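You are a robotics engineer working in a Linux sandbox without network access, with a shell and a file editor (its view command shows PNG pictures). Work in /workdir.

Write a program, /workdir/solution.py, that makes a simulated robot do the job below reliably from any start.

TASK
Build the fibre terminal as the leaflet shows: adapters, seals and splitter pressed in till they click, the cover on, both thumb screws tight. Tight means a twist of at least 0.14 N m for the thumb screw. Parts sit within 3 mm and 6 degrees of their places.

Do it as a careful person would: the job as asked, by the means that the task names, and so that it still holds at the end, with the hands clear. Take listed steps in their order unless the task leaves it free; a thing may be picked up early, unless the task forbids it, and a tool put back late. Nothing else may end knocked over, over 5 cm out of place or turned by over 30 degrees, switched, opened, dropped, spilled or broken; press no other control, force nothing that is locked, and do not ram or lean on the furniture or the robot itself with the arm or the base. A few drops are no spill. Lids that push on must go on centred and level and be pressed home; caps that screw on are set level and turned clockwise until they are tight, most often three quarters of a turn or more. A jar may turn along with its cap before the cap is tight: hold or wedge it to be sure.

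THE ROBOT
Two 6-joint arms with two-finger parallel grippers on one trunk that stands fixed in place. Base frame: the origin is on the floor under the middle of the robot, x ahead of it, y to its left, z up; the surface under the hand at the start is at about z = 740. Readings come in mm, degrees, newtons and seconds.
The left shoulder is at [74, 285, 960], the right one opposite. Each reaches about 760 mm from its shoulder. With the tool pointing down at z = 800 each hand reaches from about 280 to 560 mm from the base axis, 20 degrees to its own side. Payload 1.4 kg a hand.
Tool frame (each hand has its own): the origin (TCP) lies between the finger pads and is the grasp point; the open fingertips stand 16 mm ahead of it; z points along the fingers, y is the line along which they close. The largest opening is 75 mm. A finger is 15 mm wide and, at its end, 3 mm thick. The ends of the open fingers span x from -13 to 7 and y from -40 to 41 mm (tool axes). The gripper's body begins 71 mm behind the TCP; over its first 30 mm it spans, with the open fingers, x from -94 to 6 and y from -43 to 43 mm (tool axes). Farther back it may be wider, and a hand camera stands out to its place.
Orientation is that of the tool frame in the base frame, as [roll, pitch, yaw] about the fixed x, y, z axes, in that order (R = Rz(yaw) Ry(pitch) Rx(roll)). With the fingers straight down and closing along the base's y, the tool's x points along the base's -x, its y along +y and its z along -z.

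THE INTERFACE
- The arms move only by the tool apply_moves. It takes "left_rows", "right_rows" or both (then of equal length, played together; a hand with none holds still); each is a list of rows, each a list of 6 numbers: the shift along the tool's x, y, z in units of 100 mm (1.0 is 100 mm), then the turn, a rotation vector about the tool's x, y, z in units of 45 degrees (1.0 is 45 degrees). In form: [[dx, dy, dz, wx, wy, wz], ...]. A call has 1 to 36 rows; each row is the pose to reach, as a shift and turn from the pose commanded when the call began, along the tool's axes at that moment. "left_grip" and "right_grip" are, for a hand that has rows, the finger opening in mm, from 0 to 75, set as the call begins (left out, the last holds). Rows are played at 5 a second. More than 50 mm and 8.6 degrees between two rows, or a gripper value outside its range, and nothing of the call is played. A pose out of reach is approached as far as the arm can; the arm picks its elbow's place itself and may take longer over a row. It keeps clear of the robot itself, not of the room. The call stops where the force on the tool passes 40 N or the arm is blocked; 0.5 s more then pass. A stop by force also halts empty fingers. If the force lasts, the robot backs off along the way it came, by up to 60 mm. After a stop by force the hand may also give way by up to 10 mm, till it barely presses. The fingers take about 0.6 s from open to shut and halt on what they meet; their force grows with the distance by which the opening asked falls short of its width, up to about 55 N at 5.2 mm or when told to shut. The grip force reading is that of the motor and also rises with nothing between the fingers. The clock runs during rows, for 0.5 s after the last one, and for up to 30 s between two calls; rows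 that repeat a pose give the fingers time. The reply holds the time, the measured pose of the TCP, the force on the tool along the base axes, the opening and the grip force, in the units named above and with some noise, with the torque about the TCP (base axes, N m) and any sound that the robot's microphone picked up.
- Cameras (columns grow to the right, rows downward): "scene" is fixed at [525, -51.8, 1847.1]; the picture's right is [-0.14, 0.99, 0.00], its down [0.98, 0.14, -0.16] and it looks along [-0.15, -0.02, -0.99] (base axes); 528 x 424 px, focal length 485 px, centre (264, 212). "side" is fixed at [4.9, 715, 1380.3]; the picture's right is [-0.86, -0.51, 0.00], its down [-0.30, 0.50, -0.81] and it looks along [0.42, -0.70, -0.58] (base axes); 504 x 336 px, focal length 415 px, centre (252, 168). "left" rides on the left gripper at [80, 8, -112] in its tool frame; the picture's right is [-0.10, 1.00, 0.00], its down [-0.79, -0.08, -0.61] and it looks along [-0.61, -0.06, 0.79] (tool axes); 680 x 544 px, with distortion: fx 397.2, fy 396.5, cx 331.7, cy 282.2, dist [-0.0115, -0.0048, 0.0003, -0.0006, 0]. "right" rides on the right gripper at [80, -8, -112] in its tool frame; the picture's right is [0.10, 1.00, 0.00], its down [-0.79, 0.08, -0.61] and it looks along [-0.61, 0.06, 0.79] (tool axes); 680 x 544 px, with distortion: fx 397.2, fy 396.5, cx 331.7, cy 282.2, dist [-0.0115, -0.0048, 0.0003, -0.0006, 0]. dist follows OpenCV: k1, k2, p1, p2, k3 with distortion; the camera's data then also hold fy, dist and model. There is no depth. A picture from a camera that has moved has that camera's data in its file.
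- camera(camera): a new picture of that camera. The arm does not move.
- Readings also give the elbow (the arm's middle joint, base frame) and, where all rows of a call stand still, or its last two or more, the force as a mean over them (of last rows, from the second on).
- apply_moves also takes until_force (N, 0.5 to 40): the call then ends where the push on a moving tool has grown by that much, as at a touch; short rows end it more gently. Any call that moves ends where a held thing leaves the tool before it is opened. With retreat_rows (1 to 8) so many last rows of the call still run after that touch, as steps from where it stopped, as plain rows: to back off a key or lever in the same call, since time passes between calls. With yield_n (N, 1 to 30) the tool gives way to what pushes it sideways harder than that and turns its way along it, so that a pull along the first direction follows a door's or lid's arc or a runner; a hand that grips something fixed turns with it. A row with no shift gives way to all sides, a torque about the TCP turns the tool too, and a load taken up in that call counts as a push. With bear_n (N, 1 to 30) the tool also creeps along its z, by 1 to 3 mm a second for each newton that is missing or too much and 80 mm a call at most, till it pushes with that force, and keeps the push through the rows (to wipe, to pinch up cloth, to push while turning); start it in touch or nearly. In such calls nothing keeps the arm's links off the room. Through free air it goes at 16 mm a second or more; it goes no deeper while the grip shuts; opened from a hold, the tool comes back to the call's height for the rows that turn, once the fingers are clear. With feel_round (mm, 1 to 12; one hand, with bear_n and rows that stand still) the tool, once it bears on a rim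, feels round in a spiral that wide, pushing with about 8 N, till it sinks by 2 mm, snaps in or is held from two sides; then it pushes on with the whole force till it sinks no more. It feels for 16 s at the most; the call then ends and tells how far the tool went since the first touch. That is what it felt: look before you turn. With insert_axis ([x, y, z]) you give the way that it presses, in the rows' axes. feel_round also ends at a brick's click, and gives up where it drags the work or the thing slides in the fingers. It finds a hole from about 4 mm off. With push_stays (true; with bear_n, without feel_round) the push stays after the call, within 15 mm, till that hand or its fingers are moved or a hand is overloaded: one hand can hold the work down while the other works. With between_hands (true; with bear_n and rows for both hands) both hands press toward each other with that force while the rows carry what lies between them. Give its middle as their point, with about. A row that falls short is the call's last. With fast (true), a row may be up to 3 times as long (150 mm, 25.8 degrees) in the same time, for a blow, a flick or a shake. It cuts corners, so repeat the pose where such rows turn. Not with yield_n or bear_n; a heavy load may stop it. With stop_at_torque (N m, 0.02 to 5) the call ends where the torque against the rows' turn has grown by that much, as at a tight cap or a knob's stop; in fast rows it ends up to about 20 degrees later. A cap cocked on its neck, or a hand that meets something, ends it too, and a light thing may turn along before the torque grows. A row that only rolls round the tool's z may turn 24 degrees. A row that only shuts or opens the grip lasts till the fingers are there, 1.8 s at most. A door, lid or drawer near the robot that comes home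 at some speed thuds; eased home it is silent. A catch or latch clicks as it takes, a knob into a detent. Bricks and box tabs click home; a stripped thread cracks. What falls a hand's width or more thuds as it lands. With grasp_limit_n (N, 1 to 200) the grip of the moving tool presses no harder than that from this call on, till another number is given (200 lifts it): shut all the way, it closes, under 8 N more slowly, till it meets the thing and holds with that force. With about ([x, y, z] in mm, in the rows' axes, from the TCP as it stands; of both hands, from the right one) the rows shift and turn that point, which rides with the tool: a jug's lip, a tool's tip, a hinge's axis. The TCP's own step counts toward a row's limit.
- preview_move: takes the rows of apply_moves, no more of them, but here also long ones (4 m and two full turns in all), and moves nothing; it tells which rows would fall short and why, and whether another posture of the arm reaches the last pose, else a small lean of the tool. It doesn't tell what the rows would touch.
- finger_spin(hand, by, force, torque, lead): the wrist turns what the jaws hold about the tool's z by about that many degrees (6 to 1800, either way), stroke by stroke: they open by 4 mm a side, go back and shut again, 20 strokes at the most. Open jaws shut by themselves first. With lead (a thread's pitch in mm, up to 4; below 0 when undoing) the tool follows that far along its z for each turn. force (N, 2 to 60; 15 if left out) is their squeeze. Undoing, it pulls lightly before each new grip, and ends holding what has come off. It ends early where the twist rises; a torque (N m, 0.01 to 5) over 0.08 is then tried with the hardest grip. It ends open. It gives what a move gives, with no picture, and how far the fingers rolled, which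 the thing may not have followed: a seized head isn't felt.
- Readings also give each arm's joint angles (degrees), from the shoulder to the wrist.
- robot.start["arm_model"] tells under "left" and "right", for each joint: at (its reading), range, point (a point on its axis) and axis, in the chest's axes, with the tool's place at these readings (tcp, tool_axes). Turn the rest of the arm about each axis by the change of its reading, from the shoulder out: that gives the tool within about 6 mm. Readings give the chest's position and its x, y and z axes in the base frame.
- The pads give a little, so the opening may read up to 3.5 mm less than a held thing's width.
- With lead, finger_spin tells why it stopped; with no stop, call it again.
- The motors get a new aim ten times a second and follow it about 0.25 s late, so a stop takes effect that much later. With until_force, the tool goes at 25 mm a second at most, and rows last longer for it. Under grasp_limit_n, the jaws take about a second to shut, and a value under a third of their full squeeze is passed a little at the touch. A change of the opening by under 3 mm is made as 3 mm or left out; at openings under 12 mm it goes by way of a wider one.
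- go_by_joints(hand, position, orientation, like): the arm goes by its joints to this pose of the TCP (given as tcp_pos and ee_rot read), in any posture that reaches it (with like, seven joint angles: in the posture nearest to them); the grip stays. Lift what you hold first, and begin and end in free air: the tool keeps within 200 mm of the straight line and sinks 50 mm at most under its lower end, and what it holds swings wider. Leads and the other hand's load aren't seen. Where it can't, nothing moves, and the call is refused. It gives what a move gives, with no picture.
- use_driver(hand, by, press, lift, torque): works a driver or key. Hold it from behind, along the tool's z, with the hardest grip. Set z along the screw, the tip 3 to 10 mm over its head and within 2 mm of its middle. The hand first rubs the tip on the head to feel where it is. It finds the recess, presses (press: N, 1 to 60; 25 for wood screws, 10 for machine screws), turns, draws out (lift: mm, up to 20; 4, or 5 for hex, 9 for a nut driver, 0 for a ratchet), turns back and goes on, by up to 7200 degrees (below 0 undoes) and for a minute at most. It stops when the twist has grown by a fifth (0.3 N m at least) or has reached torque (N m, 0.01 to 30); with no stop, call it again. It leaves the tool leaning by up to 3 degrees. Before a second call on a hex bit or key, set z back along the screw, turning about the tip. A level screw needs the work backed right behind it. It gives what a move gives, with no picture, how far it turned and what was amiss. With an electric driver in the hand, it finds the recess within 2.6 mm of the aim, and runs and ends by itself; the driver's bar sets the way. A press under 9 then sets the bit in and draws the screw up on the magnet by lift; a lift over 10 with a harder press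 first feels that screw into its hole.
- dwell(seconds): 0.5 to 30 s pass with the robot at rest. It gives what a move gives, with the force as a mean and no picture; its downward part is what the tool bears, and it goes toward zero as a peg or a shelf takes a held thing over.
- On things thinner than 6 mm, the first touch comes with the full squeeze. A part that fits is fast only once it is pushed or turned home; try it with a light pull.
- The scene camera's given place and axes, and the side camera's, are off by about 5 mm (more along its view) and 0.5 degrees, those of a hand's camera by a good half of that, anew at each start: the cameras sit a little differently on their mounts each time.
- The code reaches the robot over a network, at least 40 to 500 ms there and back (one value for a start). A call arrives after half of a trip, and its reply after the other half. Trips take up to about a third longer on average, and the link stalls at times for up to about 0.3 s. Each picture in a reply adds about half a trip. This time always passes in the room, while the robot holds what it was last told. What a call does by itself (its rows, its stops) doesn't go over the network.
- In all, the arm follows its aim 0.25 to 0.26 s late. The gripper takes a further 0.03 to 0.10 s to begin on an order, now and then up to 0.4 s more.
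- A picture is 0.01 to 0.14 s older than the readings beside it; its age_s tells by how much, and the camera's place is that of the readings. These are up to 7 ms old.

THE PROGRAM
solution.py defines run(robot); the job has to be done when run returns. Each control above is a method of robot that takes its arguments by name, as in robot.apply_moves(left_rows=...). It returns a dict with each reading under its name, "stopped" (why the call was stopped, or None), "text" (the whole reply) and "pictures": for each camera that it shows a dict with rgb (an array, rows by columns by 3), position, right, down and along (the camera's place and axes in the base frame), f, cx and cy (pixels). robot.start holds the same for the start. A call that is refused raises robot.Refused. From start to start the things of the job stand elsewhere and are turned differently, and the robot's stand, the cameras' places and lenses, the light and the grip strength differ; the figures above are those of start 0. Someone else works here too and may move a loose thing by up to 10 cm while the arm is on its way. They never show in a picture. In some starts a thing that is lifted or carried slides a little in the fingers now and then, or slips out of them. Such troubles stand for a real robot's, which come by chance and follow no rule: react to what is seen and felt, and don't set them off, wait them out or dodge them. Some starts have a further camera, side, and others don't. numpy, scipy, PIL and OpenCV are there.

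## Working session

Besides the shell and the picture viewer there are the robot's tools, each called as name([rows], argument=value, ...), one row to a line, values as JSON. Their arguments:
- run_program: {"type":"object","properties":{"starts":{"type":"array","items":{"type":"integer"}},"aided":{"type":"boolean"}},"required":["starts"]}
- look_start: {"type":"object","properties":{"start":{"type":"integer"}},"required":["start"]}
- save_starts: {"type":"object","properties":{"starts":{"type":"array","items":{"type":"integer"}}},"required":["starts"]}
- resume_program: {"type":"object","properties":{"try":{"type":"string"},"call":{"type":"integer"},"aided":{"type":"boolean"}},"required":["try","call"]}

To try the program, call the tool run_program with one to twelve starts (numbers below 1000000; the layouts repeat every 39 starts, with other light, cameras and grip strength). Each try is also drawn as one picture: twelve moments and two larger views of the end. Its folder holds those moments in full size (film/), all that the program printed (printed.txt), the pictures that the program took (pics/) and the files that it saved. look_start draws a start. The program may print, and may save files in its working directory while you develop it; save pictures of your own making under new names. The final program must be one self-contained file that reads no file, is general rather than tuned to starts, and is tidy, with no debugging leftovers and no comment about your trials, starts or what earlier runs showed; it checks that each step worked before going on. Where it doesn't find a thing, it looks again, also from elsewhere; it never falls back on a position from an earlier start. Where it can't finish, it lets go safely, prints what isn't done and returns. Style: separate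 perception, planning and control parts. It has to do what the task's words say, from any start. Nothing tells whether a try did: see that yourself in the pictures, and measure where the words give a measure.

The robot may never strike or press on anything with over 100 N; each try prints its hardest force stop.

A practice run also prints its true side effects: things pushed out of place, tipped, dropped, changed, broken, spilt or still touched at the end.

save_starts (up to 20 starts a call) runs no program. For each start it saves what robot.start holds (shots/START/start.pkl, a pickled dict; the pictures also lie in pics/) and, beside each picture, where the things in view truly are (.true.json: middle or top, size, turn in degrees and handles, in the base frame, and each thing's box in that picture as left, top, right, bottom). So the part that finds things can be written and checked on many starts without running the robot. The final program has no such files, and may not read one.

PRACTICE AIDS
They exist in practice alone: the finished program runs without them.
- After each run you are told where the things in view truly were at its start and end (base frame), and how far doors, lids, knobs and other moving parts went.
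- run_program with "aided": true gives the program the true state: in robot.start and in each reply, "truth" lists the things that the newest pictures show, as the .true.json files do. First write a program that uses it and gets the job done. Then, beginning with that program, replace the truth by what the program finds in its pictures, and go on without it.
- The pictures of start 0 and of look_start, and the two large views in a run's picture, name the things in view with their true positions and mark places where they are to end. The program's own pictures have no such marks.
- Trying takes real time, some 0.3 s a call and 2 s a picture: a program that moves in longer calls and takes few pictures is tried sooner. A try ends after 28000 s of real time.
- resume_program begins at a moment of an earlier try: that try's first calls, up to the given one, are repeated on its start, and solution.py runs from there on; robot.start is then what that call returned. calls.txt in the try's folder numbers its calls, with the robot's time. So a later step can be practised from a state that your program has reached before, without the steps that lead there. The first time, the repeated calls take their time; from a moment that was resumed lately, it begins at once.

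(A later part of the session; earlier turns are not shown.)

```bash
cd /workdir && cat src/m_planner.py src/k_grasps.py src/l_terrain.py
```

```text
# =============================================================================
# Planning: which hand takes what, how, and by which way
# =============================================================================

HOVER, HOP_COST, YAWS = 48.0, 3.0, 24
LEAST_ELBOW = 30.0  # the elbow is not to be straighter than this


def strain(calibration, hand, poses, rise=HOVER):
    """Cost of reaching each tool pose from above; infinite where a joint or the trunk is in the way."""
    joints = calibration.postures(hand, np.stack([poses, raised(poses, rise)]))
    room, elbow = joint_room(joints).min(0), joints[..., 2].min(0)
    ahead = spread_out(poses, HAND_ENDS)[..., 0].min(1) - TRUNK_FRONT
    cost = ((np.maximum(16 - room, 0) / 9) ** 2 + (np.maximum(60 - elbow, 0) / 22) ** 2
            + (np.maximum(20 - ahead, 0) / 14) ** 2)
    return np.where((room > 4) & (elbow > LEAST_ELBOW) & (ahead > 0), cost, np.inf)


def entry_pose(seat, place, held, offset=(0, 0, 0), lead=1.0):
    """Tool pose that puts the held part's toe this far from where it enters, with this share of its lead."""
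    toe = shift(-seat.toe)
    return place @ shift(z=seat.mouth) @ shift(*offset) @ toe @ turn(1, -seat.lead * lead) @ inverse(held @ toe)


@dataclass
class Hop:
    """One carry: `take` is the tool's pose over the thing's spot, and `spot` is where the thing is to go."""
    cost: float
    hand: str
    thing: Thing
    grasp: Grasp
    take: np.ndarray
    spot: np.ndarray
    goal: int = None


class Planner:
    """Plans the carrying of one thing among the others. It is not to be set down on the barred part of the table."""

    def __init__(self, world, thing, barred=False, ignoring=(), besides=()):
        self.calibration, self.thing = world.calibration, thing
        self.terrain = Terrain(world, (thing, *ignoring), besides)
        self.terrain.taken |= barred

    def effort(self, hand, poses, opening, care=1.0):
        """Cost of each tool pose: that of reaching it, and more where the hand has little room."""
        cost = strain(self.calibration, hand, poses)
        poses = raised(poses, 4 * (1 - care))
        for points, least, wanted in ((finger_points(opening), (2, 0.3), (8, 0.3)), (BODY, (8, 4), (16, 10))):
            for (margin, height), fine in ((least, np.inf), (wanted, 1.2)):
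                able = np.flatnonzero(cost < np.inf)
                cost[able[self.terrain.clearance(poses[able], points, margin) < height]] += fine
        return cost

    def staging_spots(self):
        """Places for the thing, each in all turns, and for each rest the vacant ones among them.

        They are the places nearest to both shoulders, those nearest to either, and the roomiest.
        """
        kind, terrain = self.thing.kind, self.terrain

        def vacant(points, rest):
            spots = (np.array([shift(*point, TABLE) for point in points]).reshape(-1, 1, 4, 4) @ turns(YAWS))
            spots = spots.reshape(-1, 4, 4)
            return spots, terrain.vacant(spots, kind, rest, 10 if kind.pattern else 20) & rest.stable

        points = GRID[::5, ::5][(terrain.ground & ~terrain.taken)[::5, ::5]]
        points = points[vacant(points, self.thing.rest)[1].reshape(-1, YAWS).any(1)]
        reaches = np.array([np.linalg.norm(points - shoulder(hand)[:2], axis=1) for hand in SIDES])
        room = cv2.distanceTransform(np.uint8(~terrain.taken), cv2.DIST_L2, 5)[cells(points)] * CELL
        chosen = []
        for merit, spacing in ((reaches.max(0), 22), (np.abs(reaches.min(0) - 400), 45),
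                               (np.maximum(reaches.min(0), 470) - np.minimum(room, 120), 45)):
            for _ in range(22):
                if np.any(merit < np.inf):
                    chosen.append(points[merit.argmin()])
                    merit = np.where(np.linalg.norm(points - chosen[-1], axis=1) < spacing, np.inf, merit)
        return vacant(chosen, self.thing.rest)[0], {rest: vacant(chosen, rest)[1] for rest in kind.rests}

    def _efforts_at(self, hand, spots, vacant, tool, opening):
        cost = np.full(len(spots), np.inf)
        cost[vacant] = self.effort(hand, spots[vacant] @ tool, opening)
        return cost

    def _goal_efforts(self, hand, grasp, goals, seats, later):
        if seats is not None and not grasp.exact:
            return np.full(len(goals), np.inf)
        tools = goals @ grasp.give
        cost = strain(self.calibration, hand, tools) if later else self.effort(hand, tools, grasp.opening)
        if seats is None:
            return cost
        entries = np.array([entry_pose(seat, goal, grasp.held) for seat, goal in zip(seats, goals)])
        return np.maximum(cost, strain(self.calibration, hand, entries, 30))

    @cached_property
    def takes(self):
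        """For each hand and grasp, the cost of taking the thing in each of its alike turns."""
        spots = self.thing.spot @ turns(self.thing.rest.twins)
        return {(hand, grasp): self.effort(hand, spots @ grasp.take, grasp.opening) + grasp.cost
                for hand in SIDES for grasp in GRASPS[self.thing.kind] if grasp.start == self.thing.rest}

    @property
    def can_take(self):
        return any(np.any(costs < np.inf) for costs in self.takes.values())

    def next_hop(self, goals, seats=None, later=False):
        """The first hop of the cheapest way onto any of the goal spots, or None.

        Seats say how each goal is entered. Goals that are for later are not gone to at once.
        """
        onward = {}
        for hand, grasp in itertools.product(SIDES, GRASPS[self.thing.kind]):
            cost = self._goal_efforts(hand, grasp, goals, seats, later)
            onward[hand, grasp] = cost.min(), goals[cost.argmin()], int(cost.argmin())
        if later:
            onward = self._staged(onward)
        elif self._first_hop(onward).cost > HOP_COST:
            staged = self._staged(onward)
            onward = {choice: min(onward[choice], staged[choice], key=lambda way: way[0]) for choice in onward}
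        hop = self._first_hop(onward)
        return hop if hop.cost < np.inf else None

    def _first_hop(self, onward):
        hand, grasp = min(self.takes, key=lambda choice: self.takes[choice].min() + onward[choice][0])
        (cost, spot, goal), takes = onward[hand, grasp], self.takes[hand, grasp]
        twin = turns(len(takes))[takes.argmin()]
        return Hop(cost + takes.min(), hand, self.thing, grasp, twin @ grasp.take, spot, goal)

    def _staged(self, direct):
        """For each hand and grasp, the cheapest way on that sets the thing down at least once more."""
        spots, vacant = self.staging_spots()
        staged, takes, gives = dict.fromkeys(direct, (np.inf, None, None)), {}, {}
        for hand, grasp in direct:
            takes[hand, grasp] = self._efforts_at(hand, spots, vacant[grasp.start], grasp.take, grasp.opening)
            gives[hand, grasp] = (takes[hand, grasp] if grasp.give is grasp.take else
                                  self._efforts_at(hand, spots, vacant[grasp.end], grasp.give, grasp.opening))
        carrying = HOP_COST + np.linalg.norm(spots[:, :2, 3] - self.thing.middle[:2], axis=1) / 1000
        for _ in range(3 if len(spots) else 0):
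            from_spot = {rest: np.full(len(spots), np.inf) for rest in self.thing.kind.rests}
            for (hand, grasp), cost in takes.items():
                cost = 1.5 * cost + grasp.cost + min(direct[hand, grasp][0], staged[hand, grasp][0])
                alike = cost.reshape(-1, grasp.start.twins, YAWS // grasp.start.twins).min(1)
                from_spot[grasp.start] = np.minimum(from_spot[grasp.start], np.tile(alike, grasp.start.twins).ravel())
            for (hand, grasp), cost in gives.items():
                cost = cost + carrying + from_spot[grasp.end]
                staged[hand, grasp] = cost.min(), spots[cost.argmin()], None
        return staged

    def hop_into(self, landmark, seats, later=False):
        """The first hop toward any of these seats; its goal is then an index into them."""
        twins = turns(self.thing.kind.rests[0].twins)
        hop = self.next_hop(np.concatenate([landmark @ seat.place @ twins for seat in seats]),
                            [seat for seat in seats for _ in twins], later)
        return hop if hop is None or hop.goal is None else replace(hop, goal=hop.goal // len(twins))

    def place_to_leave(self, hand, grasp):
        """The best vacant spot for the thing as it is held now, how it will lie there and the tool's pose; or None."""
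        spots, vacant = self.staging_spots()
        rest, give = (grasp.end, grasp.give) if grasp.end.stable else (grasp.start, grasp.take)
        cost = self._efforts_at(hand, spots, vacant[rest], give, grasp.opening)
        cost += np.linalg.norm(spots[:, :2, 3] - self.thing.middle[:2], axis=1) / 200
        return (spots[cost.argmin()], rest, give) if np.any(cost < np.inf) else None


def plan_hop(world, things, seats, landmark, barred=False, later=False):
    """The best next hop that brings one of these things toward one of the seats; else one that makes room for it."""
    hops = [Planner(world, thing, barred).hop_into(landmark, seats, later) for thing in things]
    if any(hops):
        return min(filter(None, hops), key=lambda hop: hop.cost)
    for thing in things:
        near = [other for other in world.loose if other is not thing and other.kind in GRASPS
                and np.linalg.norm(other.middle - thing.middle) < 260]
        for other in sorted(near, key=lambda other: np.linalg.norm(other.middle - thing.middle)):
            freed = Planner(world, thing, barred, [other]).hop_into(landmark, seats, later)
            if freed:
                hand = carry(thing.spot @ freed.take, np.r_[BODY, finger_points(75)])
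                hop = Planner(world, other, barred | grown(footprint(hand), 10)).hop_into(
                    landmark, seats_of(other.kind), later=True)
                if hop:
                    return hop
    return None


def screwing_pose(place, yaw=0.0):
    """The tool upright on the head of a screw that stands at this place."""
    return pointing_down(carry(place, (0, 0, 21 + FINGERTIP)), yaw)


def screwing_plan(world, seat):
    """The hand that can turn a screw by the longest strokes, and the yaws at which these begin and end."""
    plans, place = [], world.case.spot @ seat.place
    for hand in SIDES:
        yaws = heading(place[:3, 3] - shoulder(hand)) + np.arange(120, -121, -5)
        able = strain(world.calibration, hand, np.array([screwing_pose(place, yaw) for yaw in yaws]), 30) < 2.5
        runs = [list(run) for good, run in itertools.groupby(range(len(yaws)), able.__getitem__) if good]
        plans += [(len(run), hand, (yaws[run[0]], yaws[run[-1]])) for run in runs if len(run) > 10]
    if not plans:
        raise Trouble("no hand can turn the screw")
    return max(plans)[1:]


def pushing_plan(world, seat):
    """The hand that can best press on a part's top with its shut fingertips, and its pose in the case's frame."""
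    top = carry(seat.place, (0, 0, seat.kind.points[:, 2].max()))
    poses = np.array([pointing_down(top, yaw, tilt) @ shift(z=-FINGERTIP) for tilt in (0, 15, 30) for yaw in range(0, 360, 30)])
    costs = {hand: strain(world.calibration, hand, world.case.spot @ poses) + np.arange(len(poses)) // 12 for hand in SIDES}
    hand = min(costs, key=lambda hand: costs[hand].min())
    if costs[hand].min() == np.inf:
        raise Trouble(f"no hand can press on the {seat.kind.name}")
    return hand, poses[costs[hand].argmin()]


def work_cost(world, spots):
    """How awkward the work would be with the case on each of these spots."""
    total = np.zeros(len(spots))
    for seat in itertools.chain(*STEPS):
        lying = world.of_kind(seat.kind)
        near_hand = "left" if lying and np.mean([thing.middle[1] for thing in lying]) > 0 else "right"
        twins = turns(min(seat.kind.rests[0].twins, 8))
        tools = [(seat.place @ twin @ grasp.give, grasp.cost) for twin in twins for grasp in GRASPS[seat.kind]
                 if grasp.exact]
        total += np.min([strain(world.calibration, hand, spots @ tool) + cost + HOP_COST * (hand != near_hand)
                         for hand in SIDES for tool, cost in tools], 0)
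        if seat.kind is SCREW:
            heads = spots @ screwing_pose(seat.place)
            total += np.min([np.sort([strain(world.calibration, hand, heads @ twin, 25) for twin in turns(12)], 0)[5]
                             for hand in SIDES], 0)
    return total


def case_place(world):
    """A spot that makes the work easier than where the case stands, with the things in its way; or None."""
    case, movable = world.case, [thing for thing in world.loose if thing.kind in GRASPS]
    spots = np.concatenate([shift(*point, TABLE) @ turns(YAWS) for point in lattice((320, -320), (540, 160), 20)])
    planner = Planner(world, case, ignoring=movable)
    spots = spots[planner.terrain.vacant(spots, CASE, CASE.rests[0], 14)]
    in_way = np.zeros((len(spots), len(movable)), bool)
    for k, thing in enumerate(movable):
        offsets = box_points(thing.points)[None, :, :2] - spots[:, None, :2, 3]
        in_way[:, k] = np.all(np.abs(offsets @ spots[:, :2, :2]) < [95 + 24, 70 + 24], -1).any(1)
    carrying = np.min([takes.min() + strain(world.calibration, hand, spots @ grasp.give)
                       for (hand, grasp), takes in planner.takes.items()], 0)
    cost = 4 * HOP_COST + np.minimum(carrying, 3 * HOP_COST) + work_cost(world, spots)
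    cost += in_way @ [HOP_COST * (2 if thing.kind.pattern else 0.8) for thing in movable]
    present = work_cost(world, case.spot[None])[0]
    trace("case places", n=len(spots), present=present, best=cost.min(initial=999))  # DEV
    for k in np.argsort(cost)[:10]:
        if cost[k] < present and planner.next_hop(spots[k, None]):
            moved = [replace(case, spot=spots[k])]
            return spots[k], [thing for thing, under in zip(movable, in_way[k]) if under or not
                              Planner(world, thing, ignoring=[case], besides=moved).can_take]
    return None


def route(world, hand, start, goal, points, without=()):
    """Joint waypoints from one posture to another that keep these points of the hand clear of everything."""
    terrain, up = Terrain(world, without), -np.eye(6)[1]

    def drawn_in(joints):
        hub = backward(hand, pointing_down(shoulder(hand) + [370, 0, -70]))
        return np.r_[np.clip(joints[0], -35, 35), hub[1:5], np.clip(joints[5], -90, 90)]

    def room(waypoints):
        legs = [np.linspace(a, b, 3 + int(np.abs(b - a).max() / 4)) for a, b in zip([start, *waypoints], waypoints)]
        poses = np.array([world.calibration.tool(hand, joints) for joints in np.concatenate(legs)])
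        left = np.minimum(terrain.clearance(poses, points, 12),
                          spread_out(poses, HAND_ENDS)[..., 0].min(1) - TRUNK_FRONT + 15)
        return left.min() - min(15, left[0] - 1, left[-1] - 1)

    ways = [[goal]] + [[start + lift * up, goal + lift * up, goal] for lift in (4, 9, 16)]
    ways += [[start + lift * up, drawn_in(start), drawn_in(goal), goal + lift * up, goal] for lift in (0, 8)]
    return next((way for way in ways if room(way) >= 0), None) or max(ways, key=room)


class Viewpoints:
    """Poses from which a hand can look at the table, of which each is used once."""

    POINTS = np.c_[lattice((230, -490), (730, 510), 20), np.zeros(26 * 51) + TABLE + 8]

    def __init__(self, view):
        self.hand, self.lens = view.hand, view
        base, side = shoulder(self.hand), SIDES[self.hand]
        self.poses = np.array([pointing_down((x, y * side, z), heading((x - base[0], y * side - base[1])) + yaw, tilt)
                               for x, y, z in lattice((270, -430, 835), (570, 110, 955), 60)
                               for yaw in (-75, -35, 0, 35, 75) for tilt in (-20, 0, 20, 40)])
        self.poses = self.poses[joint_room(backward(self.hand, self.poses)) > 8]
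        self.unused = np.ones(len(self.poses), bool)

    def usable(self, world):
        able = self.unused & (strain(world.calibration, self.hand, self.poses, 0) < 1)
        points = np.concatenate([BODY, finger_points(75)[:8]])
        return np.flatnonzero(able)[Terrain(world).clearance(self.poses[able], points, 36) > 30]

    def showing(self, which, points):
        """For each of these poses, which of the points it shows from above and near enough."""
        cameras = self.poses[which] @ self.lens.mount
        rays = (points - cameras[:, None, :3, 3]).astype(np.float32)
        local, distance = rays @ cameras[:, :3, :3].astype(np.float32), np.linalg.norm(rays, axis=2)
        return ((distance < 420) & (np.minimum(local[..., 2], -rays[..., 2]) > 0.62 * distance)
                & self.lens.shows(self.lens.project(local), self.roomy, 35))

    @cached_property
    def roomy(self):
        return cv2.dilate(self.lens.hidden, np.ones((61, 61), np.uint8))

    def of_case(self, world, count):
        """Poses that show the case well, in postures that differ as much as may be, in a handy order."""
        which = self.usable(world)
        share = self.showing(which, box_points(world.case.points)[::3]).mean(1)
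        which = which[np.argsort(-share)][:max(np.sum(share > 0.7 * share.max()), count)]
        joints, chosen = backward(self.hand, self.poses[which]), [0]
        apart = np.linalg.norm(joints[:, None] - joints, axis=2)
        while len(chosen) < count:
            chosen.append(apart[chosen].min(0).argmax())
        for k in range(1, count):
            chosen[k:] = sorted(chosen[k:], key=lambda other: apart[chosen[k - 1], other])
        self.unused[which[chosen]] = False
        return self.poses[which[chosen]]

    def best(self, world, interest):
        """The pose that shows most of what is of interest among POINTS: its worth, its index and what it shows."""
        which = self.usable(world)
        shown = self.showing(which, self.POINTS)
        best = (shown @ interest).argmax()
        return shown[best] @ interest, which[best], shown[best]
# =============================================================================
# Planning: the ways to take hold of each kind of thing
# =============================================================================

FINGERTIP, TIP_HALF_WIDTH, FINGER_ROOM = 16.0, 5.6, 12.0


@dataclass(frozen=True)
class Pinch:
    """A hold on a thing at rest: the fingers close along y turned by `yaw`, their axis runs through `point`,
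    and their lowest corner is `tips` high. An exact hold is fit for seating the thing."""
    roll: int
    yaw: float
    width: float
    point: tuple
    tips: float = 1.5
    exact: bool = False

    def tool(self, yaw, tilt, steepest=None):
        lean = np.radians(abs(tilt) if steepest is None else steepest)
        depth = (self.point[2] - self.tips - TIP_HALF_WIDTH * np.sin(lean)) / np.cos(lean)
        return pointing_down(self.point, self.yaw + yaw, tilt) @ shift(z=depth - FINGERTIP)


@dataclass(frozen=True, eq=False)
class Grasp:
    """The tool's pose over the spots where a thing is taken and given up, and the thing's pose in the tool frame."""
    start: Rest
    end: Rest
    take: np.ndarray
    give: np.ndarray
    held: np.ndarray
    width: float
    cost: float
    exact: bool = False
    askew: bool = False

    @property
    def opening(self):
        return min(self.width + FINGER_ROOM * (2 if self.askew else 1), 75.0)


PINCHES = {
    CASE: [Pinch(0, 90, 3, (-93.5, 0, 28), 14), Pinch(0, 90, 3, (93.5, 0, 28), 14), Pinch(0, 0, 3, (0, 68.5, 28), 14)],
    COVER: [Pinch(0, 0, 14, (0, 0, 28), 18, True), Pinch(0, 90, 44, (0, 0, 28), 18)],
    DECK: [Pinch(0, 0, 52, (0, 0, 8), 2, True)],
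    ADAPTER: [Pinch(0, 0, 27.4, (0, 0, 7), 1.5, True), Pinch(0, 90, 21.6, (0, 0, 6))],
    SPOOL: [Pinch(0, 0, 43, (0, 0, 14), 3, True), Pinch(0, 0, 43, (0, 0, 16), 9)],
    CAPSULE: [Pinch(0, 0, 20, (0, 0, 14), 9.5, True), Pinch(90, 90, 20, (0, 0, 10), 3), Pinch(180, 90, 20, (0, 0, 9))],
    SPLITTER: [Pinch(0, 0, 22, (0, 0, 12.5), 8, True), Pinch(0, 90, 70, (0, 0, 11), 6),
               Pinch(90, 90, 70, (0, 0, 11), 3), Pinch(180, 90, 70, (0, 0, 7.75))],
    SEAL: [Pinch(0, 0, 13.3, (0, 0, 10), 4, True), Pinch(90, 90, 21.8, (0, 0, 6.65)), Pinch(90, 0, 16.5, (0, 0, 6.65))],
    SCREW: [Pinch(90, 90, 21.5, (0, 0, 10.7), 4), Pinch(90, 90, 21.5, (0, -5.5, 10.7), 6),
            Pinch(90, 0, 30, (0, 9.2, 10.7), 4), Pinch(180, 90, 21.5, (0, 0, 6.5))],
}
TILTS = (0, 12, -12, 24, -24, 35, -35, 45, 52)
# Tilts at taking and at giving up. A thing set down nearly on its next side drops onto it; one that is seated can't.
FLIPS = ((40, -32), (45, -27), (35, -37), (-32, 40), (-27, 45), (-37, 35))
FULL_FLIPS = ((45, -45), (40, -50), (35, -55), (-37, 53), (-32, 58))
SIDE_ON_COST = 9.0  # a camera that sees a screw from the side can't tell well whether it is over its hole


def carrying_grasps(kind, rest, pinch, yaw):
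    for tilt in TILTS:
        tool, exact = pinch.tool(yaw, tilt), pinch.exact and abs(tilt) < 30
        cost = (tilt / (18 if exact else 30)) ** 2 + (0 if pinch is PINCHES[kind][0] else 1 if pinch.width < 60 else 2)
        held = inverse(tool) @ kind.lying(rest)
        yield Grasp(rest, rest, tool, tool, held, pinch.width, cost, exact)
        if tilt == 45 and pinch.width < 45 and rest.twins <= 2 and kind is not CASE:
            for skew in (-25, 25):
                yield Grasp(rest, rest, pinch.tool(yaw + skew, tilt), tool, held, pinch.width, cost + 5, askew=True)


def flipping_grasps(kind, rest, pinch, yaw):
    """Grasps that roll the thing about the fingers' closing axis by a quarter turn toward upright."""
    end = next(other for other in kind.rests if other.roll == rest.roll - 90)
    for first, second in FLIPS if end.stable else FULL_FLIPS:
        take, give = pinch.tool(yaw, first), pinch.tool(yaw, second, abs(first))
        pose = give @ inverse(take) @ kind.lying(rest)
        if abs(angle_between(pose[:3, 2], Z) - end.roll) < 30:
            give = turn(2, 180 if pose[1, 2] > 0.5 else 0) @ raised(give, -carry(pose, kind.points)[:, 2].min())
            held = inverse(take) @ kind.lying(rest) if end.stable else inverse(give)
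            cost = 0.02 * abs(abs(first) - 40) + SIDE_ON_COST * (first < 0 and not end.stable)
            yield Grasp(rest, end, take, give, held, pinch.width, cost, exact=not end.stable)


def grasps_of(kind):
    for pinch in PINCHES[kind]:
        rest = next(rest for rest in kind.rests if rest.roll == pinch.roll)
        for yaw in (0, 180) if rest.twins == 1 or rest.roll else (0,):
            yield from carrying_grasps(kind, rest, pinch, yaw)
            if rest.roll and pinch.yaw == 90 and not any(pinch.point[:2]):
                yield from flipping_grasps(kind, rest, pinch, yaw)


GRASPS = {kind: list(grasps_of(kind)) for kind in PINCHES}
# =============================================================================
# Planning: room for the hands
# =============================================================================

LEAFLET_NEAREST, LEAFLET_SLOPE, LEAFLET_HEIGHT = 560.0, 3.5, 280.0
TRUNK_FRONT = 200.0
# Points of the hand in the tool frame: its body, camera and wrist, and those that must stay ahead of the trunk.
BODY = np.concatenate([lattice((-94, -50, -125), (7, 50, -71), 17)[3::4], corners((-94, -50, -125), (7, 50, -71)),
                       carry(shift(80, 0, -112) @ turn(1, -38), corners((-17, -25, -30), (17, 25, 5))),
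                       lattice((20, 0, -125), (60, 0, -125), 20), [-44, 0, -200] + 70 * turns(12)[:, :3, 0]])
HAND_ENDS = np.array([(0, 0, 0), (80, 0, -112), (-94, 43, -85), (-94, -43, -85), (-44, 0, -166), (-44, 0, -240)], float)


def finger_points(opening):
    sections, points = np.array(FINGER[::-1], float), []
    for z in (16, 11, 6, 0, -6, -13, -22, -34, -46, -58):
        back, front, thickness = (np.interp(z, sections[:, 0], column) for column in sections.T[1:])
        for x in np.linspace(back, front, 3 if z > 10 else 5):
            points += [(x, side * (opening / 2 + thickness), z) for side in (-1, 1)]
            points += [(x, side * opening / 2, z) for side in (-1, 1) if z > 10]
    return np.array(points)


def box_points(points):
    """Points that fill the box round these, closely enough to feel any obstacle."""
    return lattice(points.min(0), points.max(0), 18)


def spread_out(poses, points):
    """The points under each pose of a stack."""
    poses = poses.astype(np.float32)
    return np.asarray(points, np.float32) @ poses[:, :3, :3].transpose(0, 2, 1) + poses[:, None, :3, 3]


class Terrain:
    """Heights of all that stands on the table, and the part of the table where things may be set down."""

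    def __init__(self, world, without=(), besides=()):
        self.height, self.widened = np.full(CHART_SIZE, TABLE, np.float32), {}
        table = world.table | grown(world.trodden | footprint(world.case.points), 6)
        leaflet = footprint(GRID[table]) & ~table & (GRID[..., 0] > LEAFLET_NEAREST)
        leaflet = grown(largest(grown(leaflet, -20)), 24)
        depth = np.cumsum(np.maximum.accumulate(leaflet, 0), 0) * CELL
        self.height += np.minimum(LEAFLET_SLOPE * depth, LEAFLET_HEIGHT)
        self.taken = depth > 0
        for thing in (*world.things, *besides):
            if thing not in without:
                self.taken |= footprint(thing.points)
                for hull in thing.kind.shape.hulls:
                    hull = carry(thing.pose, hull)
                    np.maximum(self.height, footprint(hull) * np.float32(hull[:, 2].max()), out=self.height)
        among_things = footprint(GRID[world.trodden | footprint(world.case.points)])
        self.ground = among_things | (grown(among_things, 30) & grown(grown(table, 10), -16))

    def clearance(self, poses, points, margin):
        """For each pose, how high its lowest point is over all that lies within the margin sideways."""
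        if margin not in self.widened:
            self.widened[margin] = cv2.dilate(self.height, disc(margin))
        points = spread_out(poses, points)
        return (points[..., 2] - self.widened[margin][cells(points)]).min(1)

    def vacant(self, spots, kind, rest, margin, charted=True):
        """On which spots the thing would lie on charted table, with this margin to all else."""
        free = (self.ground | (not charted)) & ~grown(self.taken, margin)
        outline = box_points(carry(kind.lying(rest), kind.points) * [1, 1, 0])
        vacant = free[cells(spots[:, :3, 3])]
        vacant[vacant] = free[cells(spread_out(spots[vacant], outline))].all(1)
        return vacant
```

```bash
cd /workdir && cat src/z_dev.py build.py tmp/s9.py tmp/s8.py tmp/f.sh tmp/judge.py; ls runs; cat src/i_chart.py
```

```text
# ---- development only -------------------------------------------------------
import os, pickle, time, traceback, glob
np.set_printoptions(linewidth=220, suppress=True, precision=2)
DEV = dict(calls=0, log=None, phase=0, t=0.0, t0=time.time(), truth=None)
RESUME = None
STOP_AFTER = None


def trace(*a, **k):
    if DEV["log"] is None:
        DEV["log"] = open("log.txt", "a")
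    def show(v):
        try: return str(np.round(v, 2)) if not isinstance(v, (str, bool, type(None))) else str(v)
        except Exception: return str(v)
    print("%d" % DEV["calls"], *a, *["%s=%s" % (n, show(v)) for n, v in k.items()], file=DEV["log"], flush=True)


class Counting:
    def __init__(self, robot):
        self.robot, self.start, self.Refused = robot, robot.start, robot.Refused

    def __getattr__(self, name):
        def call(**k):
            DEV["calls"] += 1
            reply = getattr(self.robot, name)(**k)
            DEV["t"] = reply.get("time_s", DEV["t"])
            if name == "camera":
                DEV["truth"], DEV["picture"] = reply.get("truth"), reply["pictures"][k["camera"]]
            if reply.get("heard") or reply.get("stopped"):
                trace("REPLY", heard=reply.get("heard"), stopped=reply.get("stopped"))
            return reply
        return call


def keep_view(hand, view):
    view.tag = "v%d" % DEV["calls"]
    os.makedirs("views", exist_ok=True)
    picture = {k: v for k, v in DEV["picture"].items() if k != "rgb"}
    picture["png"] = cv2.imencode(".png", np.asarray(DEV["picture"]["rgb"], np.uint8))[1]
    pickle.dump(dict(picture=picture, hand=hand.name, joints=view.joints, mount=hand.mount, width=hand.arm.width, pose=view.pose,
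                     case=hand.world.case.spot, truth=DEV["truth"], state=hand.world.calibration.state, load=hand.load and (hand.load.kind.name, hand.load.pose)),
                open("views/%d.pkl" % DEV["calls"], "wb"))


def _known():
    known = {name: value for name, value in globals().items() if isinstance(value, (type, Kind)) and getattr(value, "__module__", None) == Kind.__module__}
    known.update({"seat%d" % k: seat for k, seat in enumerate(itertools.chain(*STEPS))})
    return known


def checkpoint(job):
    ids = {id(value): name for name, value in _known().items()}
    ids[id(job.robot)] = "robot"
    ids.update({id(hand.viewpoints): "viewpoints" for hand in job.hands.values()})
    class P(pickle.Pickler):
        def persistent_id(self, obj): return ids.get(id(obj))
    os.makedirs("ckpt", exist_ok=True)
    with open("ckpt/%d.pkl" % DEV["calls"], "wb") as f:
        P(f).dump((job, DEV["phase"], DEV["calls"]))
    trace("--- checkpoint", t=DEV["t"], real=time.time() - DEV["t0"], cpu=time.process_time(), mb=__import__('resource').getrusage(0).ru_maxrss // 1024)


def restore(path, robot):
    known = {**_known(), "robot": robot, "viewpoints": None}
    class U(pickle.Unpickler):
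        def persistent_load(self, name): return known[name]
    job, DEV["phase"], DEV["calls"] = U(open(path, "rb")).load()
    for name, hand in job.hands.items():
        picture = dict(rgb=np.zeros((544, 680, 3)), f=397.2, cx=331.7, cy=282.2, position=(0, 0, 0), right=X, down=Y, along=Z)
        hand.viewpoints = Viewpoints(HandView(picture, job.world.calibration, name, hand.arm.joints, hand.mount, 75))
    return job


def dev_run(robot):
    cv2.setNumThreads(1)
    robot = Counting(robot)
    job = restore(glob.glob("/workdir/runs/%s/ckpt/%d.pkl" % RESUME)[0], robot) if RESUME else Job(robot)
    try:
        for DEV["phase"], phase in list(enumerate((job.get_bearings, job.look_round, job.place_case, job.assemble)))[DEV["phase"]:]:
            trace("=== PHASE", phase.__name__)
            phase()
            if phase.__name__ == STOP_AFTER:
                break
    except GiveUp as reason:
        print(f"Giving up: {reason}.")
    except Exception:
        trace("CRASH", traceback.format_exc())
        print("CRASH", traceback.format_exc()[-300:])
        return
    checkpoint(job)
    job.withdraw()
    print("Not done: " + ", ".join(job.left_to_do()) if job.left_to_do() else "The terminal is built.")
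"""python build.py dev [RESUME_DIR CALL] [stop=phase] | final"""
import glob,sys,re
mode=sys.argv[1];files=sorted(glob.glob('/workdir/src/*.py'))
if mode=='final': files=[f for f in files if 'z_dev' not in f]
parts=[open(f).read().rstrip('\n') for f in files]
text='\n\n\n'.join(parts)+'\n'
if mode=='final': text=''.join(l for l in text.splitlines(True) if not l.rstrip().endswith('# DEV'))
else:
    text='import os\nos.environ["OMP_NUM_THREADS"]=os.environ["OPENBLAS_NUM_THREADS"]="1"\n'+text
    a=[x for x in sys.argv[2:] if '=' not in x]
    if a: text=text.replace('RESUME = None','RESUME = (%r, %d)'%(a[0],int(a[1])))
    for x in sys.argv[2:]:
        if x.startswith('stop='): text=text.replace('STOP_AFTER = None','STOP_AFTER = %r'%x[5:])
compile(text,'solution.py','exec');open('/workdir/solution.py','w').write(text);print(mode,len(text.splitlines()),'lines')
import sys; sys.path.insert(0,'/workdir/dev')
from replay import *
SHADE=[corners((-95,-70,0),(-85,70,12.1)),corners((85,-70,0),(95,70,12.1)),corners((-95,-70,0),(95,-60,12.1)),corners((-95,60,0),(95,70,12.1)),corners((-22,-7,12),(22,7,35))]
ims=[]
for run in ('031_start0','033_start1','033_start9','033_start12','033_start18','033_start25'):
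    k=0
    for n in views(run):
        d=pickle.load(open(rundir(run)+'/views/%d.pkl'%n,'rb'))
        if not d['load'] or d['load'][0]!='cover': continue
        P=d['pose']@inverse(d['mount'])@d['load'][1];rel=inverse(d['case'])@P
        if np.hypot(*rel[:2,3])>20: continue
        k+=1
        if k>3: break
        p=d['picture'];p['rgb']=cv2.imdecode(p['png'],1);v=HandView(p,Calibration(),d['hand'],d['joints'],d['mount'],d['width']);v.pose=d['pose']
        for h in SHADE: v.hide_on_tool(carry(d['load'][1],h))
        mask=v.hidden.copy()
        for st in STEPS[:6]:
            for s in st: v.hide(carry(inverse(v.pose)@d['case']@s.place,s.kind.points),2,mask)
        g=inverse(v.pose)@d['case'];cov=spread((4,4,2,.5,.5,2))
        f=search(v,CASE.shape,[g],cov,15,mask)
        dk=STEPS[5][0].place;f2=search(v,DECK.shape,[g@dk],cov,15)
        print(run,n,'h %.0f'%rel[2,3],'case q %.2f n %d'%(f.quality,f.count),to_twist(inverse(g)@f.pose),'deck q %.2f n %d'%(f2.quality,f2.count),to_twist(inverse(g@dk)@f2.pose))
        if k==1: ims.append(cv2.resize(overlay(vars(offline),v,[(CASE.shape,f.pose)],1,None,1,mask)[:420],None,fx=.75,fy=.75,interpolation=cv2.INTER_AREA))
cv2.imwrite('/workdir/tmp/a.png',np.vstack([np.hstack(ims[k:k+3]) for k in range(0,6,3)]))
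import sys; sys.path.insert(0,'/workdir/dev')
from replay import *
# s8.py run n n n ... : views with the believed case drawn in
run=sys.argv[1];ims=[]
for n in map(int,sys.argv[2:]):
    v=view(run,n);im=overlay(vars(offline),v,[(CASE.shape,inverse(v.pose)@v.d['case'])],1,None,0.9)[:480];cv2.putText(im,str(n),(3,16),0,0.6,(0,0,255));ims.append(cv2.resize(im,None,fx=0.75,fy=0.75,interpolation=cv2.INTER_AREA))
while len(ims)%3: ims.append(ims[0]*0)
cv2.imwrite('/workdir/tmp/a.png',np.vstack([np.hstack(ims[k:k+3]) for k in range(0,len(ims),3)]))
f () 
{ 
    awk -v a=$2 -v b=$3 '$1+0>=a && $1+0<=b' runs/$1/log.txt | grep -v -E "^[0-9]+ (--- |saw|examined)" | sed -E 's/ +/ /g; s/\[ /[/g; s/ \]/]/g' | cut -c1-${W:-160}
}
"""judge.py RUNPREFIX : per start, calls, troubles, taps"""
import sys,glob,re,collections
for d in sorted(glob.glob('/workdir/runs/%s*'%sys.argv[1]),key=lambda d:int(d.split('t')[-1])):
    L=open(d+'/log.txt').read().splitlines();taps=[];kind=None
    for l in L:
        if ' HOP ' in l:
            kind=l.split()[2];taps.append([kind[:3],0 if 'goal=None' not in l or kind=='case' else -1])
        if ' tap ' in l: taps[-1][1]+=1
        if 'not as planned' in l: taps[-1][1]='x'
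    last=[l for l in L if 'checkpoint' in l][-1]
    print(d.split('/')[-1],last.replace('--- checkpoint ',''),'|',' '.join('%s%s'%(k,'>' if n==-1 else n) for k,n in taps))
    for l in L:
        if re.search('TROUBLE|CRASH|re-placed|heard=(?!snap|None)',l): print('    ',l[:150])
    print('     tight:',[re.search(r'turned=(\S+).*?([-\d.]+) *\] lag',l).groups() for l in L if 'firm=True' in l])
002_start1
004_start0
005_start0
006_start0
007_start0
008_start0
008_start1
008_start2
009_start1
009_start12
009_start18
009_start19
009_start30
009_start33
010_start0
010_start12
011_start12
012_start12
013_start12
014_start1
014_start14
015_start1
015_start14
016_start14
017_start14
018_start1
018_start14
019_start1
019_start14
020_start1
021_start1
021_start12
022_start12
023_start0
023_start12
024_start12
025_start12
026_start12
027_start12
028_start12
029_start12
030_start0
030_start1
030_start12
030_start18
031_start0
031_start1
031_start12
031_start18
032_start0
033_start1
033_start12
033_start18
033_start25
033_start5
033_start9
# =============================================================================
# Perception: finding things by their paint, on a chart of the table
# =============================================================================

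CELL, CHART_LOW, CHART_SIZE = 2.0, np.array([160.0, -560.0]), (351, 561)
GRID = CHART_LOW + CELL * np.stack(np.indices(CHART_SIZE), -1)


def cells(points):
    """Row and column indices of the chart's cells under these points."""
    at = np.clip((points[..., :2] - CHART_LOW) / CELL + 0.5, 0, np.subtract(CHART_SIZE, 1)).astype(int)
    return at[..., 0], at[..., 1]


def footprint(points):
    """Mask of the convex outline of these points on the chart."""
    outline = cv2.convexHull(np.round(((points[:, :2] - CHART_LOW) / CELL)[:, ::-1]).astype(np.int32))
    return cv2.fillConvexPoly(np.zeros(CHART_SIZE, np.uint8), outline, 1) > 0


def disc(radius):
    return cv2.getStructuringElement(cv2.MORPH_ELLIPSE, (2 * round(radius / CELL) + 1,) * 2)


def grown(mask, margin):
    """The mask made wider by a margin in mm, or narrower by a negative one."""
    return (cv2.dilate if margin > 0 else cv2.erode)(mask.astype(np.uint8), disc(abs(margin))) > 0


def largest(mask):
    count, labels, stats, _ = cv2.connectedComponentsWithStats(mask.astype(np.uint8), connectivity=4)
    return labels == 1 + stats[1:, cv2.CC_STAT_AREA].argmax() if count > 1 else mask


class Chart:
    """A picture laid flat on the table and sorted by paint, with the table's own colour as the yardstick."""

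    HEIGHT = TABLE + 8

    def __init__(self, view):
        self.eye = view.pose[:3, 3]
        local = carry(inverse(view.pose), np.dstack([GRID, np.full(CHART_SIZE, self.HEIGHT)]))
        pixels, self.distance = view.project(local), np.linalg.norm(local, axis=2)
        self.shown = view.shows(pixels) & (np.minimum(local[..., 2], self.eye[2] - self.HEIGHT) > 0.45 * self.distance)
        red, green, blue = np.log(view.colours(pixels) + 4).transpose(2, 0, 1)
        red, blue = red - green, blue - green
        plain = (self.shown & (np.abs(red + 0.03) < 0.1) & (np.abs(blue - 0.03) < 0.08) & (np.abs(green - 5) < 0.5)
                 & (np.abs(GRID[..., 0] - 500) < 170) & (np.abs(GRID[..., 1]) < 480))
        if plain.sum() < 300:
            plain, self.shown = ~plain, np.zeros(CHART_SIZE, bool)
        red, blue, light = (channel - np.median(channel[plain]) for channel in (red, blue, green))
        hue, strength = np.degrees(np.arctan2(red, -blue)), np.hypot(red, blue)
        neutral = np.hypot(cv2.blur(red, (3, 3)), cv2.blur(blue, (3, 3))) < 0.045
        levels = np.clip(128 + 200 * light * (self.shown & neutral), 0, 255).astype(np.uint8)
        glare = light - (cv2.medianBlur(levels, 91) - 128.0) / 200

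        def vivid(low, high, least):
            return (hue > low) & (hue < high) & (strength > least) & (light > -1.7)

        paints = {"table": neutral & (np.abs(glare) < 0.35), "white": (glare > 0.09) & (strength < 0.13),
                  "black": (light < -0.75) & (strength < 0.3), "cream": vivid(0, 50, 0.1) & (strength < 0.45),
                  "green": vivid(-100, -40, 0.35), "blue": vivid(-170, -115, 0.35),
                  "yellow": vivid(-15, 10, 0.6) & (light > -0.3), "brass": vivid(8, 30, 0.42),
                  "orange": vivid(30, 80, 0.35)}
        paints["pale"] = paints["cream"] | paints["white"]
        self.paints = {name: paint & self.shown for name, paint in paints.items()}

    def outline(self, thing):
        """The cells that a thing covers in this picture."""
        rays = thing.points - self.eye
        return footprint(self.eye + rays * (self.HEIGHT - self.eye[2]) / np.minimum(rays[:, 2:], -20))

    def blobs(self, kind, taken):
        """Middles of the patches of a small kind's paint that show whole and are about its size."""
        paint = grown(grown(self.paints[kind.paint] & ~taken, 3), -3)
        count, labels, stats, middles = cv2.connectedComponentsWithStats(paint.astype(np.uint8))
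        cut = labels[grown(~self.shown, 3)]
        return [CHART_LOW + CELL * middles[k, ::-1] for k in range(1, count)
                if kind.area[0] < stats[k, cv2.CC_STAT_AREA] * CELL ** 2 < kind.area[1] and k not in cut]

    def matches(self, kind, taken, count=3):
        """The spots where the paint looks most like a large kind's pattern."""
        paint, known = self.paints[kind.paint] & ~taken, self.shown & ~taken
        if paint.sum() * CELL ** 2 < 1500:
            return []
        signs = cv2.blur((2 * paint - 1.0) * known, (2, 2))[::2, ::2].astype(np.float32)
        offsets, yaws, scores = 2 * CELL * (np.stack(np.indices((77, 77)), -1) - 38), np.arange(0, 180, 6), []
        for yaw in yaws:
            local = np.abs(offsets @ turn(2, yaw)[:2, :2])
            kernel, inner = 0, False
            for *size, sign in kind.pattern:
                within = np.all(local <= size, -1)
                band, inner = within & ~np.asarray(inner), within
                kernel = kernel + band / band.sum() * sign / sum(other[2] == sign for other in kind.pattern) / 2
            scores.append(cv2.filter2D(signs, -1, kernel, borderType=cv2.BORDER_CONSTANT))
        best, which = np.max(scores, 0), np.argmax(scores, 0)
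        tops = np.argwhere((best >= cv2.dilate(best, np.ones((15, 15), np.uint8))) & (best > 0.3))
        tops = sorted(map(tuple, tops), key=lambda at: -best[at])[:count]
        return [planar(*GRID[::2, ::2][at], TABLE, yaws[which[at]]) for at in tops]


def locate(view, guesses, reach, slant=0.6):
    """The best fit among guessed things, each of which may be `reach` mm off, and the fit itself."""
    found, camera = [], inverse(view.pose)
    for _, group in itertools.groupby(guesses, key=lambda guess: guess.rest):
        group = list(group)
        thing, poses = group[0], [camera @ guess.pose for guess in group]
        distance = np.linalg.norm(carry(camera, thing.middle))
        cov = spread((reach, reach, 2 * slant, slant, slant, 10 if thing.rest.twins <= 2 else 0.1),
                     inverse(thing.pose) @ raised(thing.spot, thing.rest.height))
        fits = [search(view, thing.kind.shape, poses, cov, reach * view.focal[0] / distance + 2, tries=4)]
        if thing.rest.twins == 1:
            spot = thing.at(view.pose @ fits[0].pose).spot
            reverse = camera @ spot @ turn(2, 180) @ thing.kind.lying(thing.rest)
            fits.append(search(view, thing.kind.shape, [reverse], cov, 4 * view.focal[0] / distance + 2, tries=1))
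        found += [(replace(thing.at(view.pose @ fit.pose), doubt=distance / 80, quality=fit.quality), fit)
                  for fit in fits]
    return max(found, key=lambda pair: (pair[1].quality - 0.5) * pair[1].count if pair[1].quality > 0.5 else pair[1].quality - 1)


def any_way(kind, spot):
    """A small thing on a spot in each way that it can lie."""
    return [Thing(kind, rest, spot @ turn(2, yaw)) for rest in kind.rests if rest.stable
            for yaw in range(0, 360 // rest.twins, 15)]


def spot_large(view, chart, kind, taken=False, slant=0.6, level=0.0):
    """The best fit of a large thing anywhere in the picture, standing this high over the table, or None."""
    rest, found = kind.rests[0], []
    for spot in chart.matches(kind, np.asarray(taken)):
        spot[:3, 3] += (chart.eye - spot[:3, 3]) * level / (chart.eye[2] - TABLE)
        guesses = [Thing(kind, rest, spot @ turn(2, side + yaw))
                   for side in range(0, 360 // rest.twins, 180) for yaw in (-4, 0, 4)]
        found.append(locate(view, guesses, 10 + rest.height, slant))
    return max(found, key=lambda pair: pair[1].quality, default=None)
```

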